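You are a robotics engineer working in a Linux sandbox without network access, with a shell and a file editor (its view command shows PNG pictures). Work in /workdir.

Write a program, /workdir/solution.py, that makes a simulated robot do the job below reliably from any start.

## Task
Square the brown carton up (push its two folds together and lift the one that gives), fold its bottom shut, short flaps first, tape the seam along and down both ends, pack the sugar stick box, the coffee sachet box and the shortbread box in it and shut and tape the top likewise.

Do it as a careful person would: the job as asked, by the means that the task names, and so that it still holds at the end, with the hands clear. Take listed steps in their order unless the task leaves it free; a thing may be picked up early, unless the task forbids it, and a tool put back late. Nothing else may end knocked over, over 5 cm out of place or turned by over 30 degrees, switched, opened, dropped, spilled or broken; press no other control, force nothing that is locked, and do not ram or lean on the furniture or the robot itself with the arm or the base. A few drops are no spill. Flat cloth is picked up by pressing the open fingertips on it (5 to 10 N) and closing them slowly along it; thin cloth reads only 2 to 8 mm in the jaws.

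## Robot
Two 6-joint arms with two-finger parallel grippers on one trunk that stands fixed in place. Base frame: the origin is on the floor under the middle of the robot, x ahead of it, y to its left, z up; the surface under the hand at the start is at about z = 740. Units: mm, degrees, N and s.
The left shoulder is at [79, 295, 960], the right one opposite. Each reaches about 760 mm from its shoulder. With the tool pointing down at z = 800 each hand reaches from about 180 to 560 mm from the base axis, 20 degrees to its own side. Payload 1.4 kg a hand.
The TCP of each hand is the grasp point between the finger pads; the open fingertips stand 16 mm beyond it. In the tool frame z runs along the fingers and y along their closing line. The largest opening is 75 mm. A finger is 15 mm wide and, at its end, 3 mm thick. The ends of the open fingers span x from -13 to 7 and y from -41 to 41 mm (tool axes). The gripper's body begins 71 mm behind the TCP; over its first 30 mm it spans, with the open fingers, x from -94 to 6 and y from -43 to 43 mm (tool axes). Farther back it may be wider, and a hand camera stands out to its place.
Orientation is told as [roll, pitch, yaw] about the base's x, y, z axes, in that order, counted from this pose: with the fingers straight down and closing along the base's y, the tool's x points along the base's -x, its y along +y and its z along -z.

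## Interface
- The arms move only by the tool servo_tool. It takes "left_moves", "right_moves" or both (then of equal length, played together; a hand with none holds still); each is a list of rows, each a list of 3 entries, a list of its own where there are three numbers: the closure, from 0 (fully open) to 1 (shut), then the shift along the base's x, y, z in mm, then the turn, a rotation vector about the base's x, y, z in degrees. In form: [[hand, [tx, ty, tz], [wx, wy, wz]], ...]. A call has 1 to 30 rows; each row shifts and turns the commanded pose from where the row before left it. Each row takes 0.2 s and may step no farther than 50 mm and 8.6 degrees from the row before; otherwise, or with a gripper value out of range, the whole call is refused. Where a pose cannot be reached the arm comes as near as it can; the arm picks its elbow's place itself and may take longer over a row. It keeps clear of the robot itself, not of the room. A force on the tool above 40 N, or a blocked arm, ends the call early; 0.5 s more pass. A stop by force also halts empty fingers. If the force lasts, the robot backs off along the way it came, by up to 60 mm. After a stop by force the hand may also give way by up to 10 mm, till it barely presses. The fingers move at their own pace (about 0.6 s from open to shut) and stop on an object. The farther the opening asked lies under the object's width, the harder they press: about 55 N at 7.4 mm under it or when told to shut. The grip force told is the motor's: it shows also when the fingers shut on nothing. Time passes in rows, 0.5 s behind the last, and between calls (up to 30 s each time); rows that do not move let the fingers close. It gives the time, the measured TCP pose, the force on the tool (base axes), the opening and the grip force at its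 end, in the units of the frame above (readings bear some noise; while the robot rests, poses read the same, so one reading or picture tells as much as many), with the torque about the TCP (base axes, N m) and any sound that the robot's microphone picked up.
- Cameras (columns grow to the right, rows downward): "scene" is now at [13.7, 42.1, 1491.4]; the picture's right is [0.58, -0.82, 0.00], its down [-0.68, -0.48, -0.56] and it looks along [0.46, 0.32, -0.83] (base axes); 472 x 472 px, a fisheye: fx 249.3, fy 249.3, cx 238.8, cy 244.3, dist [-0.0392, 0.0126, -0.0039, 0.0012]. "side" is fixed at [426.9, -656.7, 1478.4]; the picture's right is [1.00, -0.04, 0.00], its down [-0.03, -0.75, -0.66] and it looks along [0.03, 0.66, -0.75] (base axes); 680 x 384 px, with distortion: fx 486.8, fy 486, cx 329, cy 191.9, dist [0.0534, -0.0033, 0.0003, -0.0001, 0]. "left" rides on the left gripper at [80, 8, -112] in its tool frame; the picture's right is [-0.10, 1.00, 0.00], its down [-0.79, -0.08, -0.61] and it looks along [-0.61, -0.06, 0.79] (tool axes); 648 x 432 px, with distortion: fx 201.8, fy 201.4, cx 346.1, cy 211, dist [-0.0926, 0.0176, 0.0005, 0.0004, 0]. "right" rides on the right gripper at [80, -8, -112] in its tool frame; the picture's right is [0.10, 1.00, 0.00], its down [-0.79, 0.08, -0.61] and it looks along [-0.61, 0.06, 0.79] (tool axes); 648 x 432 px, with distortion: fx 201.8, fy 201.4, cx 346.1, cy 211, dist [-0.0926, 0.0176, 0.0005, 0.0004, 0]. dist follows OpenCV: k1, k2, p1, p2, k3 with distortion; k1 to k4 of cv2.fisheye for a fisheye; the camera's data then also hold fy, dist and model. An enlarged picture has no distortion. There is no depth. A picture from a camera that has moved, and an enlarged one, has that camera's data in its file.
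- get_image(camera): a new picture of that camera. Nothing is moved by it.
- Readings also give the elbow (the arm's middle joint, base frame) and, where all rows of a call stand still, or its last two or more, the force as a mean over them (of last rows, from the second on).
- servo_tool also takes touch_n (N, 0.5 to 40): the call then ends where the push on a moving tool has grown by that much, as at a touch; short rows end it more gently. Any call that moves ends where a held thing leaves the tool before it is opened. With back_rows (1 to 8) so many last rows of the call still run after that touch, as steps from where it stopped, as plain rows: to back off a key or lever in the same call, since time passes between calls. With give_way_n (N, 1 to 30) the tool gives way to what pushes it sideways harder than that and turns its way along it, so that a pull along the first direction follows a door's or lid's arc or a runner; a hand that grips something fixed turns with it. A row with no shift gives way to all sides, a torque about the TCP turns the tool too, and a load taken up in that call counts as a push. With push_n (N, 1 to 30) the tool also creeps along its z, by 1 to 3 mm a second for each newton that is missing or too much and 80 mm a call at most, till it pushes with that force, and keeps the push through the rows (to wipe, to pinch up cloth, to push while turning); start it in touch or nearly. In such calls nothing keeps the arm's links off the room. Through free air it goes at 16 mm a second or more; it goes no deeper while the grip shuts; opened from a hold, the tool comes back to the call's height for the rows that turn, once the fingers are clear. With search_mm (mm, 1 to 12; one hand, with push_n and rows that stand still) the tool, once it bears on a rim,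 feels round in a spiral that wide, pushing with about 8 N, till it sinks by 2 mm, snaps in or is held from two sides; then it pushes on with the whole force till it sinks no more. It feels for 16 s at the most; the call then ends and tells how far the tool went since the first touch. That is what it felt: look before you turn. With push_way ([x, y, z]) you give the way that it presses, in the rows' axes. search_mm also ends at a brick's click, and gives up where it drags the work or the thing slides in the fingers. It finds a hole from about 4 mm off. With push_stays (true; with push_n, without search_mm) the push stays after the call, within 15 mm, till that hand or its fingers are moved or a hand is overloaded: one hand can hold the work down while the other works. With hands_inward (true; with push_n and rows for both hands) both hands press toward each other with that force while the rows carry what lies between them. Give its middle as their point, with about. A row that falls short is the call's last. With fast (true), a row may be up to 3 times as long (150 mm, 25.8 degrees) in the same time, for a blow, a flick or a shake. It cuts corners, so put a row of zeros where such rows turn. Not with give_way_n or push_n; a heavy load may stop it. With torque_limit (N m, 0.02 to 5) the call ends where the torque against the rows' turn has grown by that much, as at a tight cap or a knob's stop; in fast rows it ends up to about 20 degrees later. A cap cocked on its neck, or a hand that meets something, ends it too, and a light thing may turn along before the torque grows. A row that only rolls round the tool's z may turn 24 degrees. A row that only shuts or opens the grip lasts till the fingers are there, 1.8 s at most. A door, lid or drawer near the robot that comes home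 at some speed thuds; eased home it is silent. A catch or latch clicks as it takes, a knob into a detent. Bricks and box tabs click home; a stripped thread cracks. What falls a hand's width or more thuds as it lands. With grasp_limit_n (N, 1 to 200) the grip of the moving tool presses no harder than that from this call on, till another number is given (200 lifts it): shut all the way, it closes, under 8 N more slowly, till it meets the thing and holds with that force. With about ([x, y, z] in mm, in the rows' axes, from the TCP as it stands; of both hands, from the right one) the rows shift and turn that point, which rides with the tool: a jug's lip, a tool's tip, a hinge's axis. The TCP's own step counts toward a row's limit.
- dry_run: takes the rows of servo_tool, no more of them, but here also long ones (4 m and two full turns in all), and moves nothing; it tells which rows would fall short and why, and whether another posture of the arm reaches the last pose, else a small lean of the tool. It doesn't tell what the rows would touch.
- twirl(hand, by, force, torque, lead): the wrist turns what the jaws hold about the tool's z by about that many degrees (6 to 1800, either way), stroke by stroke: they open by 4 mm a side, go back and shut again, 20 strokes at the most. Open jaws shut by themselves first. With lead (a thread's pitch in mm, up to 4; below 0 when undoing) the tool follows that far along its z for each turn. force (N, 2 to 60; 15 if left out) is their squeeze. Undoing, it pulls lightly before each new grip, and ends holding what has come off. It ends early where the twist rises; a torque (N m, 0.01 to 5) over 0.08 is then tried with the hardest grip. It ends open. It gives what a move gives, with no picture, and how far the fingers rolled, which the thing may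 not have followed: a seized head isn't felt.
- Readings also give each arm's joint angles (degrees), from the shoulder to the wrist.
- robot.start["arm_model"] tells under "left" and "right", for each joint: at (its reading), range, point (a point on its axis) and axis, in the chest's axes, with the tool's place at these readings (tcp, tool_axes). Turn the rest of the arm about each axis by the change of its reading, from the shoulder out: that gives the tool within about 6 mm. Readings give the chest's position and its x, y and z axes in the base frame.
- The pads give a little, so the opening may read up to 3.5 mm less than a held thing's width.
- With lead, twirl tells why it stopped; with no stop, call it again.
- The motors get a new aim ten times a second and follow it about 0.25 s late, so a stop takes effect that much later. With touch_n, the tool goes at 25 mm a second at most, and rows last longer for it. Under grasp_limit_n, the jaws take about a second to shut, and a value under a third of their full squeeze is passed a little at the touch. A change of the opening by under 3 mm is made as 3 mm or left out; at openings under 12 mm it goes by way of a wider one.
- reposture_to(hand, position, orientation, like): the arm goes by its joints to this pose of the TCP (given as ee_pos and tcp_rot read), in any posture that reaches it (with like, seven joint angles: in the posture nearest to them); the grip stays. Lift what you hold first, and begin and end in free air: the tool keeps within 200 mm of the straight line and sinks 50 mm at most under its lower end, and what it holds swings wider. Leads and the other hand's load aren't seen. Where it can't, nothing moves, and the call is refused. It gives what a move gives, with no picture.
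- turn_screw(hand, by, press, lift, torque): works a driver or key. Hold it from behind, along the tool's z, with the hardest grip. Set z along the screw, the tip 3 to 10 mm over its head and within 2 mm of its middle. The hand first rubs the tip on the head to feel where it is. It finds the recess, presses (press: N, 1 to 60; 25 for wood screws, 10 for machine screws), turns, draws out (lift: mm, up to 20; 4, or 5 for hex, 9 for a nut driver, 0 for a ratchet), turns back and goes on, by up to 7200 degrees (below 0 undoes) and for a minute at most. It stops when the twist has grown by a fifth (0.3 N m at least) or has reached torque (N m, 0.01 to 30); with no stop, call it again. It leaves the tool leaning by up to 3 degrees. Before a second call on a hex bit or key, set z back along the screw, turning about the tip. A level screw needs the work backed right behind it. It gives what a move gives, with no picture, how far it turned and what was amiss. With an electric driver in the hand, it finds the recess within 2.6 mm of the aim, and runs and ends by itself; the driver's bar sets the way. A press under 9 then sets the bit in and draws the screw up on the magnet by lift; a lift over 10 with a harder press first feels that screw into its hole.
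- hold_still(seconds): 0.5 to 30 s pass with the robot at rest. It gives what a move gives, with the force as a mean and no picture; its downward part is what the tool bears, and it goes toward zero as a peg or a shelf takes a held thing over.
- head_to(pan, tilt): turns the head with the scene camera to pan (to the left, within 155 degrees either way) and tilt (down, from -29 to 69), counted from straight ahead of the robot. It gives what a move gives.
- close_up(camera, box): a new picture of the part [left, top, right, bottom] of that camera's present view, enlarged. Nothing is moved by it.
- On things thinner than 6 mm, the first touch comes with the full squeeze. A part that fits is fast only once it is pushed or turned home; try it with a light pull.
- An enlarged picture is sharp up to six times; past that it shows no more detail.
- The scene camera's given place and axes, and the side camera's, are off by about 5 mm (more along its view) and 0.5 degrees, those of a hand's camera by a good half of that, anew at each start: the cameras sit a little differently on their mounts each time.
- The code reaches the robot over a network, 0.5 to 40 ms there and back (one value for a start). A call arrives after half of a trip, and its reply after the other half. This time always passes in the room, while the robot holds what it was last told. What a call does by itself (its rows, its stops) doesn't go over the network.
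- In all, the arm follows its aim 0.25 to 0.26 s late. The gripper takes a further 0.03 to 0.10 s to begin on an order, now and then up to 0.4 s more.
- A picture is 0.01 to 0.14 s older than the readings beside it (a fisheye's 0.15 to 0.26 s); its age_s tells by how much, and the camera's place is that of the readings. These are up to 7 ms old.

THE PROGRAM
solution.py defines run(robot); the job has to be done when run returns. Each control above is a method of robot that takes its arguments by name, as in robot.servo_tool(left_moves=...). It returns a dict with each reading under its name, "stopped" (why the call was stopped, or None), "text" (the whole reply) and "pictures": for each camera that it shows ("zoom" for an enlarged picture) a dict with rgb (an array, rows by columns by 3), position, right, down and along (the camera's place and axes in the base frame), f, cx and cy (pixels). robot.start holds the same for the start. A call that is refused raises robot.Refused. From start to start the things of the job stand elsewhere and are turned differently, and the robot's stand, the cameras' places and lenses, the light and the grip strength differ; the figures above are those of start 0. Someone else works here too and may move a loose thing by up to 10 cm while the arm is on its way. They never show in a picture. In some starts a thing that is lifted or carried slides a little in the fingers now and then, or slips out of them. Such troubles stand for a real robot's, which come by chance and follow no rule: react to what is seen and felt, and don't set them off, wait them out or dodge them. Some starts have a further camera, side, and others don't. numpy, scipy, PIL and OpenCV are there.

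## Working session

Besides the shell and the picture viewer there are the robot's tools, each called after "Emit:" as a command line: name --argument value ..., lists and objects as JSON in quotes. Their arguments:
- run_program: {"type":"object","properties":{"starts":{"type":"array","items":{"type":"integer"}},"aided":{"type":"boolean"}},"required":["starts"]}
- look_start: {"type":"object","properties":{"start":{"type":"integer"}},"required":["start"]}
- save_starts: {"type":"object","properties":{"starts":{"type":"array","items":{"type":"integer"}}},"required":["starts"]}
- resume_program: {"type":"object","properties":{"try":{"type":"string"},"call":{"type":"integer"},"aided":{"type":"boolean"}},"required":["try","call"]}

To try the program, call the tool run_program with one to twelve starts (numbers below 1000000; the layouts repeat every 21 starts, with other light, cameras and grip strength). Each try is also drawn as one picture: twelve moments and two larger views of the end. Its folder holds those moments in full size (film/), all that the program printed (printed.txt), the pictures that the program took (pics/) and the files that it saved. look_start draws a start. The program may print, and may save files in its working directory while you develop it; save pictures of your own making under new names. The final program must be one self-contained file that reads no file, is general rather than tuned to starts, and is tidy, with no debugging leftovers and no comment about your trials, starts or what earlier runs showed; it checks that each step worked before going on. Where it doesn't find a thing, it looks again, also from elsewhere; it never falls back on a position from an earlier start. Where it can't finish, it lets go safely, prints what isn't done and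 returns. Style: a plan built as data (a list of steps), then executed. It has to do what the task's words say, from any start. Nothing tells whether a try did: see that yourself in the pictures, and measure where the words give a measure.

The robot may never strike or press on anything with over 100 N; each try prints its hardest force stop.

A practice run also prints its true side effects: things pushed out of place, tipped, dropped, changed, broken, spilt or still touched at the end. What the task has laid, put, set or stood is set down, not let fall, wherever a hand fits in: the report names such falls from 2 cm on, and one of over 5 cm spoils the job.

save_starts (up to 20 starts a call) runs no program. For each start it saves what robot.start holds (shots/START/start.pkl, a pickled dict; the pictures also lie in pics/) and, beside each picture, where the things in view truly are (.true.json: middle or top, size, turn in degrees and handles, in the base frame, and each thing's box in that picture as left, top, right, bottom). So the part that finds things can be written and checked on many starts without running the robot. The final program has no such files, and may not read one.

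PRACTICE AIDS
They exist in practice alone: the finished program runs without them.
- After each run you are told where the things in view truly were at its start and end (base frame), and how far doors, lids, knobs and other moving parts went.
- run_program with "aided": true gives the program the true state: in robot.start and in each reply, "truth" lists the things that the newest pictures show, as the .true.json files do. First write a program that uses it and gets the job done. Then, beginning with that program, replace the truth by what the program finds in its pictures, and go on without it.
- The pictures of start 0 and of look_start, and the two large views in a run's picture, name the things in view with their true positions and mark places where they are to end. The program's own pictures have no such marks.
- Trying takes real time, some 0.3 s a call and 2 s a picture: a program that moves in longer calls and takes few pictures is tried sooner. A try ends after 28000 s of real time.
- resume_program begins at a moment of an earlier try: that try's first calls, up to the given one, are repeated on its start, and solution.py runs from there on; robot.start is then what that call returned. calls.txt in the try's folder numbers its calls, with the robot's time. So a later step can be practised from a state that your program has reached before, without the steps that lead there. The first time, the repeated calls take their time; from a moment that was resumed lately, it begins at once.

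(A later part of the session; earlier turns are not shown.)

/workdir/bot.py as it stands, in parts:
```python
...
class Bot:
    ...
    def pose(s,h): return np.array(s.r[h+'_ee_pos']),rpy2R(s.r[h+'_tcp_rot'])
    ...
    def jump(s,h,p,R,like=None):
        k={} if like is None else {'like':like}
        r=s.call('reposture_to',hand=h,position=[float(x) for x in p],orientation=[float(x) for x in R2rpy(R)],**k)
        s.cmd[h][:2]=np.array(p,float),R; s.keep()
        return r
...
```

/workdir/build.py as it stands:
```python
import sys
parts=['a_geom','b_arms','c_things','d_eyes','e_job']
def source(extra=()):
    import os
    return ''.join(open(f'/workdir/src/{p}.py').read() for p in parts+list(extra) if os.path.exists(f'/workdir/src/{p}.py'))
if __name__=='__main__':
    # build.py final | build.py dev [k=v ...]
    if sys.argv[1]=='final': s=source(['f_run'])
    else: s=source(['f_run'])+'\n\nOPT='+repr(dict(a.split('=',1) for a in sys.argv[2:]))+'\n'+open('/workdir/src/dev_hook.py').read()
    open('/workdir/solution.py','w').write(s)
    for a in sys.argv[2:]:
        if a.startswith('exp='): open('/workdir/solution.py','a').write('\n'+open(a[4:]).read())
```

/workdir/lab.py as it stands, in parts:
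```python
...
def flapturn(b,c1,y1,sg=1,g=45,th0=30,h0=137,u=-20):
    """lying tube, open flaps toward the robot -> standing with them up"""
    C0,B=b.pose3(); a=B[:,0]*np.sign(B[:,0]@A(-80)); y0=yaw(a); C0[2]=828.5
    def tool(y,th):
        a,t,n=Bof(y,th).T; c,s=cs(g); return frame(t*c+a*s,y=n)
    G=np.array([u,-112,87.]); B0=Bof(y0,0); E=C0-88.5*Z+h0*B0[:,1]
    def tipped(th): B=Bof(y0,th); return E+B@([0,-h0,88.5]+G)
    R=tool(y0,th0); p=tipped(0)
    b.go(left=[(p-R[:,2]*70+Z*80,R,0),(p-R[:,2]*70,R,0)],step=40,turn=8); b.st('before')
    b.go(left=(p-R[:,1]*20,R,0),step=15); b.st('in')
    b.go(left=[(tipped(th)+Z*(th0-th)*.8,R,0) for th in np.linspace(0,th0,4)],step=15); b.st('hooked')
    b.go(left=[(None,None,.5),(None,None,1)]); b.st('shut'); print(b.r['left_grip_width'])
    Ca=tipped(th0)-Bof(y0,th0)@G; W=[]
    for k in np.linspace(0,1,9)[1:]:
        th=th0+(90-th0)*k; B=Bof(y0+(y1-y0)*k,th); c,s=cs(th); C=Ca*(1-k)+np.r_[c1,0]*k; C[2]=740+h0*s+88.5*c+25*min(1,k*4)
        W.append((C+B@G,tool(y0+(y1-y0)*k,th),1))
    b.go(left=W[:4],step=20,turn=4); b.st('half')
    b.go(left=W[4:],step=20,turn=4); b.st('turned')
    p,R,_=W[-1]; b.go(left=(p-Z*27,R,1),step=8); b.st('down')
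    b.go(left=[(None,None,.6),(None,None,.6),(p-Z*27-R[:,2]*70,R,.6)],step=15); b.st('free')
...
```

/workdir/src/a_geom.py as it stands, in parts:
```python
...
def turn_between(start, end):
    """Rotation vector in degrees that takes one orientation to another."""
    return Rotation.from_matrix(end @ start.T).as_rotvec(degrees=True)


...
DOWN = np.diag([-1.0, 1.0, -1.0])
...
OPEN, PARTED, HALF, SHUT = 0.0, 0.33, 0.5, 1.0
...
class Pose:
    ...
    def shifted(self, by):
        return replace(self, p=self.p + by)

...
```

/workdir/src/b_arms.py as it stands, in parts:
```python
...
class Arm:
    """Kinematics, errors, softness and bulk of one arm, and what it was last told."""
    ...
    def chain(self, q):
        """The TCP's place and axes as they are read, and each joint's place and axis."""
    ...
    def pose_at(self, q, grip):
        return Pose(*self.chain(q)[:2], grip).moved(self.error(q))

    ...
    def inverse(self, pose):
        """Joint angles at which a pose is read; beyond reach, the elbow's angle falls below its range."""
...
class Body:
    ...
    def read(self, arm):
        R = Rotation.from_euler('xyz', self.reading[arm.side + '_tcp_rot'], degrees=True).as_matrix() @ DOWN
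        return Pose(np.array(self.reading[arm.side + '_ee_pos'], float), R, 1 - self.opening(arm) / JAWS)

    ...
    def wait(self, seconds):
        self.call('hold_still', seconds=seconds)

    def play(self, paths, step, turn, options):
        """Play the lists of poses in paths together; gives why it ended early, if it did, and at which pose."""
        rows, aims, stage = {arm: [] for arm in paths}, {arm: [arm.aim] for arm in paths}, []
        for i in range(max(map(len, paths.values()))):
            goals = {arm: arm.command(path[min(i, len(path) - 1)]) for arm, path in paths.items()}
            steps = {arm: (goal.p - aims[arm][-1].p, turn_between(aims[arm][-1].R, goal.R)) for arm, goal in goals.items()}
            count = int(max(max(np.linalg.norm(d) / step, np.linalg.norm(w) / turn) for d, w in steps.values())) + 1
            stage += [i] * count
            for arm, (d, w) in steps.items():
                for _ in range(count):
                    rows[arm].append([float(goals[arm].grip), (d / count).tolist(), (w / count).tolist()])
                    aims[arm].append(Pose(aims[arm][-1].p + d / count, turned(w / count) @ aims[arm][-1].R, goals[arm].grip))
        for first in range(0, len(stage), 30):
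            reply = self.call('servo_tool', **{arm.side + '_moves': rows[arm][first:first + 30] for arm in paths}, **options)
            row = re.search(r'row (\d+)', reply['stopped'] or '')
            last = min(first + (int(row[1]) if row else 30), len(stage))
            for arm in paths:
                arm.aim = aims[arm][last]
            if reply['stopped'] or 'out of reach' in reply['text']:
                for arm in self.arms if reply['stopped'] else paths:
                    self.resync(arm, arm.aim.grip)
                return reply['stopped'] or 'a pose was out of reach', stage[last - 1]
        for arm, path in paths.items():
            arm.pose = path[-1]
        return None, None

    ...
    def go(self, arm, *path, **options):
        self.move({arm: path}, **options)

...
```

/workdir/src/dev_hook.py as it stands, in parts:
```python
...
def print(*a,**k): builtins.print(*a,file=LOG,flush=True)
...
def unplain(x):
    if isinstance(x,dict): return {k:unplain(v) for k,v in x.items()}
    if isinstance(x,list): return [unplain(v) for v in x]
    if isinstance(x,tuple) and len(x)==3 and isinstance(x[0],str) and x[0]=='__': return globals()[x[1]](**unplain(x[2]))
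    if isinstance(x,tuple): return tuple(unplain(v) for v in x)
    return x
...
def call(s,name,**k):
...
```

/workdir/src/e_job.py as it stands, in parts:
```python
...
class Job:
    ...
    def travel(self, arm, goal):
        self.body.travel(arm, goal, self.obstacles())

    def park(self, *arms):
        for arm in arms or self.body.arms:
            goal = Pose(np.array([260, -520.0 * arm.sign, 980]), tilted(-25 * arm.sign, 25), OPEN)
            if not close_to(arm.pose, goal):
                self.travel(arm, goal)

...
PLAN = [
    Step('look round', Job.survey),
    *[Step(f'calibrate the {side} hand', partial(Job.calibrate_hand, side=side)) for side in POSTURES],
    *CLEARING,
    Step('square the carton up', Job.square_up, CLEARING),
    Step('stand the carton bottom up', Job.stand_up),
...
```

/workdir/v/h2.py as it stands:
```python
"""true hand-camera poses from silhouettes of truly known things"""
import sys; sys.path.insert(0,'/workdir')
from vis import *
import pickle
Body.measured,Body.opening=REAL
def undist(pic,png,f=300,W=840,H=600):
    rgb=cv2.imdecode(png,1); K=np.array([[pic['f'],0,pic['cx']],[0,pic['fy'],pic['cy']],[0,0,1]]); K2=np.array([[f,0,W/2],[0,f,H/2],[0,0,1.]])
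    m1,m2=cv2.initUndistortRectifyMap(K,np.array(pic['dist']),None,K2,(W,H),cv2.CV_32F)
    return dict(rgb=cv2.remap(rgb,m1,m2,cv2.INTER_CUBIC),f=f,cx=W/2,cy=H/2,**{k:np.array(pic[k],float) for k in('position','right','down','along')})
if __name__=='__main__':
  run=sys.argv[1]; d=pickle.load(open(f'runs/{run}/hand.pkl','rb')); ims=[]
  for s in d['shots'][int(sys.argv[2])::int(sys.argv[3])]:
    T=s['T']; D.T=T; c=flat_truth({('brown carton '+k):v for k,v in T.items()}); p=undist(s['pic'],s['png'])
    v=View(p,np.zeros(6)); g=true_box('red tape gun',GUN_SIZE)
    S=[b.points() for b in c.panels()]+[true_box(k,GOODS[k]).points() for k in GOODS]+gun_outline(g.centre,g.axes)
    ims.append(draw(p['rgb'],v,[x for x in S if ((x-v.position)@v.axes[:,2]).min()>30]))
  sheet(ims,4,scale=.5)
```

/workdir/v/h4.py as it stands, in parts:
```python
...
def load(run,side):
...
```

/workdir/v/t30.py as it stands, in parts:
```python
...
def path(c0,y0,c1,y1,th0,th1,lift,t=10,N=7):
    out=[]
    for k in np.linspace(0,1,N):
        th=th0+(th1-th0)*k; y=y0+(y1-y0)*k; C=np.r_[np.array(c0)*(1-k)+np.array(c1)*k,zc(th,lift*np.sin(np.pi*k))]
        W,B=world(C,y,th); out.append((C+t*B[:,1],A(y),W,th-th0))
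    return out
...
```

```bash
cd /workdir; cat > v/t2.py <<'EOF'
import sys; sys.path.insert(0,'/workdir'); sys.path.insert(0,'/workdir/v')
from h2 import *
for s in (10,11,12,13,14,4):
    d=unplain(pickle.load(open(f'runs/127_start{s}/cal_left.pkl','rb'))); A=Arm('left'); print(s,A.inverse(d['hands'][0]),d['hands'][0].p,A.inverse(d['hands'][1]),d['hands'][1].p)
print(A.chain(np.array([45,65,30,75,90,40.]))[0],A.chain(np.array([20,40,80,40,85,-15.]))[0])
st=pickle.load(open('shots/0/start.pkl','rb')); print([j['range'] for j in st['arm_model']['left']['joints']] if 'joints' in st['arm_model']['left'] else st['arm_model']['left'])
EOF
python3 v/t2.py; cat > v/x5.py <<'EOF'
def probe(self):
    b=self.body; arm=self.left
    def rep(tag): r=b.reading; print(tag,'t',r['time_s'],r['left_joint angles'],'read-aim',b.read(arm).p-arm.aim.p,turn_between(arm.aim.R,b.read(arm).R),'R',b.read(self.right).p,r['stopped'],[l for l in r['text'].split('\n') if 'reach' in l or 'posture' in l])
    def anchor():
        b.call('reposture_to',hand='left',position=arm.aim.p.tolist(),orientation=Rotation.from_matrix(arm.aim.R@DOWN.T).as_euler('xyz',degrees=True).tolist(),like=b.reading['left_joint angles'])
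    rep('park'); anchor(); rep('anchored'); b.wait(1); rep('wait')
    for q3 in (60,50,42,36,30,24,18):
        q=(25,45+(70-q3)/2,q3,50+(70-q3)/2,90,0); self.travel(arm,arm.pose_at(np.array(q,float),OPEN)); rep(q); b.wait(1); rep('  wait')
    self.park(arm); rep('park'); anchor(); rep('anchored'); self.go(arm,arm.pose.shifted(30*Z)); rep('up')
    b.call('servo_tool',left_moves=[[0.5,[0,0,-25],[0,0,3]]]); rep('drift'); anchor(); rep('anchored'); print(b.reading['left_grip_width'],b.reading['text'])
PLAN[1].action=probe
EOF
python3 build.py dev upto=2 exp=v/x5.py
```

```text
10 [44.9 65.5 28.1 76.  89.7 39.8] [406.6 -87.1 872. ] [ 20.1  40.5  79.8  40.4  85.3 -14.8] [503.4 135.5 848.1]
11 [44.9 63.4 32.  67.  89.7 40. ] [ 426.  -106.5  876. ] [ 19.9  39.5  79.5  41.7  84.9 -15.2] [501.2 136.5 856.2]
12 [44.9 67.2 25.3 78.1 89.6 39.9] [405.2 -85.7 869.7] [ 20.1  40.3  81.   40.2  85.3 -14.7] [498.1 137.  843.6]
13 [44.9 64.5 30.8 74.6 89.5 39.7] [404.9 -85.4 868. ] [ 19.9  39.8  81.   39.6  85.1 -15.2] [501.7 137.4 847.6]
14 [45.  64.  31.8 74.  89.7 39.8] [404.8 -85.6 868.6] [ 19.9  40.4  79.8  40.2  85.2 -14.9] [504.7 136.4 849. ]
4 [44.9 62.5 34.5 72.6 89.5 39.8] [403.8 -84.2 869.2] [ 20.1  40.3  80.2  40.   85.2 -14.8] [502.8 134.8 848.1]
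[405.6 -85.6 867.5] [504.6 134.8 851. ]
{'at': [13.73, 10.34, 0.0, 86.51, 82.61, 89.86, 13.82], 'range': [[-148.0, 173.0], [-88.0, 118.0], [0.0, 0.0], [2.0, 175.0], [-88.0, 88.0], [2.0, 178.0], [-118.0, 118.0]], 'point': [[60.0, 300.0, -40.9], [79.4, 295.2, 0.0], [79.4, 295.2, 0.0], [125.5, 284.0, 259.7], [368.7, 224.5, 290.0], [407.8, 215.0, 216.4], [369.7, 224.2, 180.7]], 'axis': [[0.0, 0.0, -1.0], [0.2374, 0.9714, 0.0], [0.0, 0.0, 0.0], [0.2374, 0.9714, 0.0], [0.2374, 0.9714, 0.0], [0.9714, -0.2373, 0.0093], [-0.0085, 0.0045, 1.0]], 'slides': [False, False, False, False, False, False, False], 'tcp': [326.8, 223.6, 49.4], 'tool_axes': [[-1.0, -0.0015, -0.0085], [-0.0015, 1.0, -0.0045], [0.0085, -0.0045, -1.0]]}
```

Emit:
run_program --starts '[11]'

```text
start 11: the program ran to its end; ended at 163 s after 123 calls; force stops 22, the hardest at 40 N; side effects: none; picture: runs/129_start11/film.png
truly, at the start (base frame, mm): brown carton middle [366.0, -137.0, 742.0], turned -88.0 degrees; sugar stick box middle [342.0, 131.0, 758.0], turned -89.0 degrees; brown carton inside top [321.0, -139.0, 828.0], turned -88.0 degrees; coffee sachet box middle [489.0, 90.0, 760.0], turned -80.0 degrees; shortbread box middle [533.0, 239.0, 757.0], turned -163.0 degrees; brown carton left wall middle [364.0, -102.0, 749.0], turned to 2.0 degrees (shut 90.0, open 0.0); brown carton front bottom flap middle [272.0, -141.0, 742.0], turned to 0.0 degrees (shut 90.0, open 0.0); brown carton left bottom flap middle [274.0, -106.0, 749.0], turned to 0.0 degrees (shut 90.0, open 0.0); brown carton front top flap middle [459.0, -133.0, 742.0], turned to 0.0 degrees (shut 90.0, open 0.0); brown carton left top flap middle [454.0, -98.0, 749.0], turned to 0.0 degrees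 (shut 90.0, open 0.0); brown carton back wall middle [373.0, -306.0, 752.0], turned to 178.0 degrees (shut 90.0, open 0.0); brown carton back bottom flap middle [279.0, -310.0, 752.0], turned to 0.0 degrees (shut 90.0, open 0.0); brown carton back top flap middle [467.0, -303.0, 752.0], turned to 0.0 degrees (shut 90.0, open 0.0); red tape gun middle [540.0, -490.0, 769.0], turned 9.0 degrees
truly, at the end (base frame, mm): brown carton middle [366.0, -137.0, 742.0], turned -88.0 degrees; sugar stick box middle [342.0, 131.0, 758.0], turned -89.0 degrees; brown carton inside top [321.0, -139.0, 828.0], turned -88.0 degrees; coffee sachet box middle [489.0, 90.0, 760.0], turned -80.0 degrees; shortbread box middle [533.0, 239.0, 757.0], turned -163.0 degrees; brown carton right bottom flap middle [284.0, -345.0, 745.0], turned to -0.0 degrees (shut 90.0, open 0.0); brown carton back bottom flap middle [279.0, -310.0, 752.0], turned to 0.0 degrees (shut 90.0, open 0.0); brown carton back wall middle [373.0, -306.0, 752.0], turned to 178.0 degrees (shut 90.0, open 0.0); red tape gun middle [540.0, -490.0, 769.0], turned 9.0 degrees; brown carton back top flap middle [467.0, -303.0, 752.0], turned to 0.0 degrees (shut 90.0, open 0.0); brown carton front bottom flap middle [272.0, -141.0, 742.0], turned to 0.0 degrees (shut 90.0, open 0.0)
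truly, parts that move: brown carton left wall turns from 90 (shut) to 0 (open) degrees: 2 at the start, 2 to 2 on the way, 2 at the end; brown carton front bottom flap turns from 90 (shut) to 0 (open) degrees: 0 at the start, 0 to 0 on the way, 0 at the end; brown carton left bottom flap turns from 90 (shut) to 0 (open) degrees: 0 at the start, 0 to 0 on the way, 0 at the end; brown carton front top flap turns from 90 (shut) to 0 (open) degrees: 0 at the start, 0 to 0 on the way, 0 at the end; brown carton left top flap turns from 90 (shut) to 0 (open) degrees: 0 at the start, 0 to 0 on the way, 0 at the end; brown carton back wall turns from 90 (shut) to 0 (open) degrees: 178 at the start, 178 to 178 on the way, 178 at the end; brown carton back bottom flap turns from 90 (shut) to 0 (open) degrees: 0 at the start, 0 to 0 on the way, 0 at the end; brown carton back top flap turns from 90 (shut) to 0 (open) degrees: 0 at the start, 0 to 0 on the way, 0 at the end
5 troubles | Not done: calibrate the left hand, calibrate the r | stops 20
```

```bash
cd /workdir; cat runs/129*/log.txt | cut -c1-260 | head -40
```

```text
   see 7 calibrate [0.5 1.  4.3] [-0.46, -0.08, 0.31]
   see 8 room 240.0 502.0 [(array([ 810., -120.]), np.float64(440.0))]
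0 #11 t=9 look round: ?  
park t 8.6 [-50.1, -6.7, 0.0, 111.7, 52.4, 79.7, -23.4] read-aim [-0.3 -0.6 -0.9] [-0.   0.3 -0.4] R [ 261.  -520.4  979.9] None []
anchored t 10.2 [-50.1, -6.7, 0.0, 111.7, 52.4, 79.7, -23.4] read-aim [-0.3 -0.6 -0.9] [-0.   0.3 -0.3] R [ 261.  -520.4  979.9] None []
wait t 11.7 [-50.1, -6.7, 0.0, 111.7, 52.4, 79.7, -23.4] read-aim [-0.3 -0.6 -0.9] [-0.   0.3 -0.3] R [ 260.9 -520.4  979.9] None []
(25, 50.0, 60, 55.0, 90, 0) t 16.7 [24.9, 49.7, 0.0, 59.9, 54.7, 89.7, -0.1] read-aim [ 2.2 -1.1  3.3] [-0.6 -0.6 -0.1] R [ 260.7 -520.5  979.8] None []
  wait t 18.2 [24.9, 49.8, 0.0, 59.8, 54.9, 89.6, -0.1] read-aim [ 2.  -0.9  3.1] [-0.5 -0.4 -0.1] R [ 260.8 -520.4  979.8] None []
(25, 55.0, 50, 60.0, 90, 0) t 19.6 [24.8, 54.7, 0.0, 50.2, 59.7, 89.6, -0.1] read-aim [ 1.2 -0.2  1.6] [-0.5 -0.3 -0.1] R [ 260.9 -520.4  979.8] None []
  wait t 21.1 [24.9, 54.6, 0.0, 50.2, 59.6, 89.7, -0.1] read-aim [ 1.4 -0.7  2.8] [-0.5 -0.4 -0.1] R [ 260.8 -520.4  979.8] None []
(25, 59.0, 42, 64.0, 90, 0) t 22.0 [24.9, 58.4, 0.0, 43.4, 63.2, 89.6, -0.2] read-aim [-1.2  0.9 -1.7] [-0.3  0.1 -0.1] R [ 260.8 -520.4  979.8] None []
  wait t 23.6 [24.9, 58.6, 0.0, 42.3, 63.4, 89.6, -0.1] read-aim [ 2.  -0.7  2.3] [-0.6 -0.5 -0.1] R [ 260.8 -520.4  979.8] None []
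(25, 62.0, 36, 67.0, 90, 0) t 24.5 [24.9, 60.8, 0.0, 38.5, 65.6, 89.7, -0.1] read-aim [-1.4  0.6 -0.4] [-0.3  0.  -0.1] R [ 260.8 -520.4  979.8] None []
  wait t 26.0 [24.9, 60.9, 0.0, 37.0, 66.0, 89.6, -0.1] read-aim [ 2.2 -0.9  5.3] [-0.7 -0.9 -0.1] R [ 260.8 -520.4  979.8] None []
(25, 65.0, 30, 70.0, 90, 0) t 27.0 [24.9, 63.6, 0.0, 32.8, 65.6, 89.7, -0.1] read-aim [ 9.9 -4.5  0.6] [-1.5 -2.6 -0.1] R [ 260.8 -520.4  979.8] None []
  wait t 27.8 [24.8, 64.6, 0.0, 34.3, 65.1, 89.6, -0.1] read-aim [  5.2  -1.6 -14.2] [-0.8 -0.7 -0.1] R [ 260.9 -520.3  979.7] stopped (left hand): the force on the tool passed its limit at 40 N (the readings are from after the stop); the commanded pose is now
  stop 24 stopped in row 2 (left hand): the force on the tool passed its limit at 40 N (the readings are from after the 
  stop 25 stopped in row 1 (left hand): the force on the tool passed its limit at 40 N (the readings are from after the 
  !! 25 ['probe:2105', 'f:2080'] stopped in row 1 (left hand): the force on the tool passed i
FAILED calibrate the left hand: stopped in row 1 (left hand): the force on the tool passed its limit at 40 N (the readings are from after the stop); the commanded pose is now the measured one | 25 ?
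Could not calibrate the left hand: stopped in row 1 (left hand): the force on the tool passed its limit at 40 N (the readings are from after the stop); the commanded pose is now the measured one.
  stop 31 stopped in row 5 (left hand): the force on the tool passed its limit at 40 N (the readings are from after the 
  stop 32 stopped in row 4 (left hand): the force on the tool passed its limit at 40 N (the readings are from after the 
  !! 32 ['let_go:1172', 'run1:2093'] stopped in row 4 (left hand): the force on the tool passed i
park t 40.9 [-51.2, -6.5, 0.0, 108.9, 55.5, 79.4, -24.6] read-aim [-5.1  2.7  9.7] [-0.3  0.6 -0.4] R [ 259.2 -520.4  982.3] None []
anchored t 41.6 [-50.2, -6.7, 0.0, 111.6, 52.6, 79.7, -23.2] read-aim [-0.7 -0.3 -0.7] [-0.2  0.4 -0.1] R [ 259.4 -520.1  982.4] None []
wait t 43.2 [-50.2, -6.7, 0.0, 111.6, 52.6, 79.6, -23.3] read-aim [-0.7 -0.4 -0.6] [-0.2  0.2 -0.1] R [ 259.4 -520.   982.4] None []
(25, 50.0, 60, 55.0, 90, 0) t 48.2 [24.9, 49.5, 0.0, 60.3, 54.8, 89.6, -0.2] read-aim [ 0.5 -0.2  2.5] [-0.5 -0.2 -0.2] R [ 259.3 -520.1  982.2] None []
  wait t 49.7 [24.9, 49.5, 0.0, 60.3, 54.8, 89.6, -0.2] read-aim [ 0.6 -0.2  2.6] [-0.5 -0.2 -0.1] R [ 259.4 -520.   982.2] None []
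(25, 55.0, 50, 60.0, 90, 0) t 50.8 [24.6, 54.6, 0.0, 50.5, 59.7, 89.6, -0.2] read-aim [0.5 2.3 0.7] [-0.3 -0.1  0.1] R [ 259.4 -519.9  982.1] None []
  wait t 52.4 [24.8, 54.7, 0.0, 50.5, 59.7, 89.6, -0.2] read-aim [-0.1  0.9  0.3] [-0.4  0.1 -0.1] R [ 259.4 -519.9  982.1] None []
(25, 59.0, 42, 64.0, 90, 0) t 53.3 [24.8, 58.2, 0.0, 43.8, 63.1, 89.6, -0.2] read-aim [-1.6  1.3 -1.1] [-0.4  0.2 -0.1] R [ 259.4 -519.9  982.1] None []
  wait t 54.8 [24.8, 58.4, 0.0, 42.3, 63.6, 89.6, -0.2] read-aim [ 1.8 -0.1  4. ] [-0.6 -0.5 -0.1] R [ 259.5 -519.8  982. ] None []
(25, 62.0, 36, 67.0, 90, 0) t 55.8 [24.8, 61.1, 0.0, 36.5, 66.2, 89.6, -0.2] read-aim [ 2.9 -0.7  5.8] [-0.8 -1.  -0.1] R [ 259.5 -519.8  982. ] None []
  wait t 57.3 [24.8, 62.1, 0.0, 35.1, 67.0, 89.6, -0.2] read-aim [ 3.  -1.   3.3] [-0.7 -0.6 -0.1] R [ 259.5 -519.8  981.9] None []
  stop 45 stopped in row 2 (left hand): the force on the tool passed its limit at 40 N (the readings are from after the 
  stop 46 stopped in row 1 (left hand): the force on the tool passed its limit at 40 N (the readings are from after the 
  !! 46 ['probe:2105', 'f:2080'] stopped in row 1 (left hand): the force on the tool passed i
FAILED calibrate the left hand: stopped in row 1 (left hand): the force on the tool passed its limit at 40 N (the readings are from after the stop); the commanded pose is now the measured one | 46 ?
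Could not calibrate the left hand: stopped in row 1 (left hand): the force on the tool passed its limit at 40 N (the readings are from after the stop); the commanded pose is now the measured one.
```

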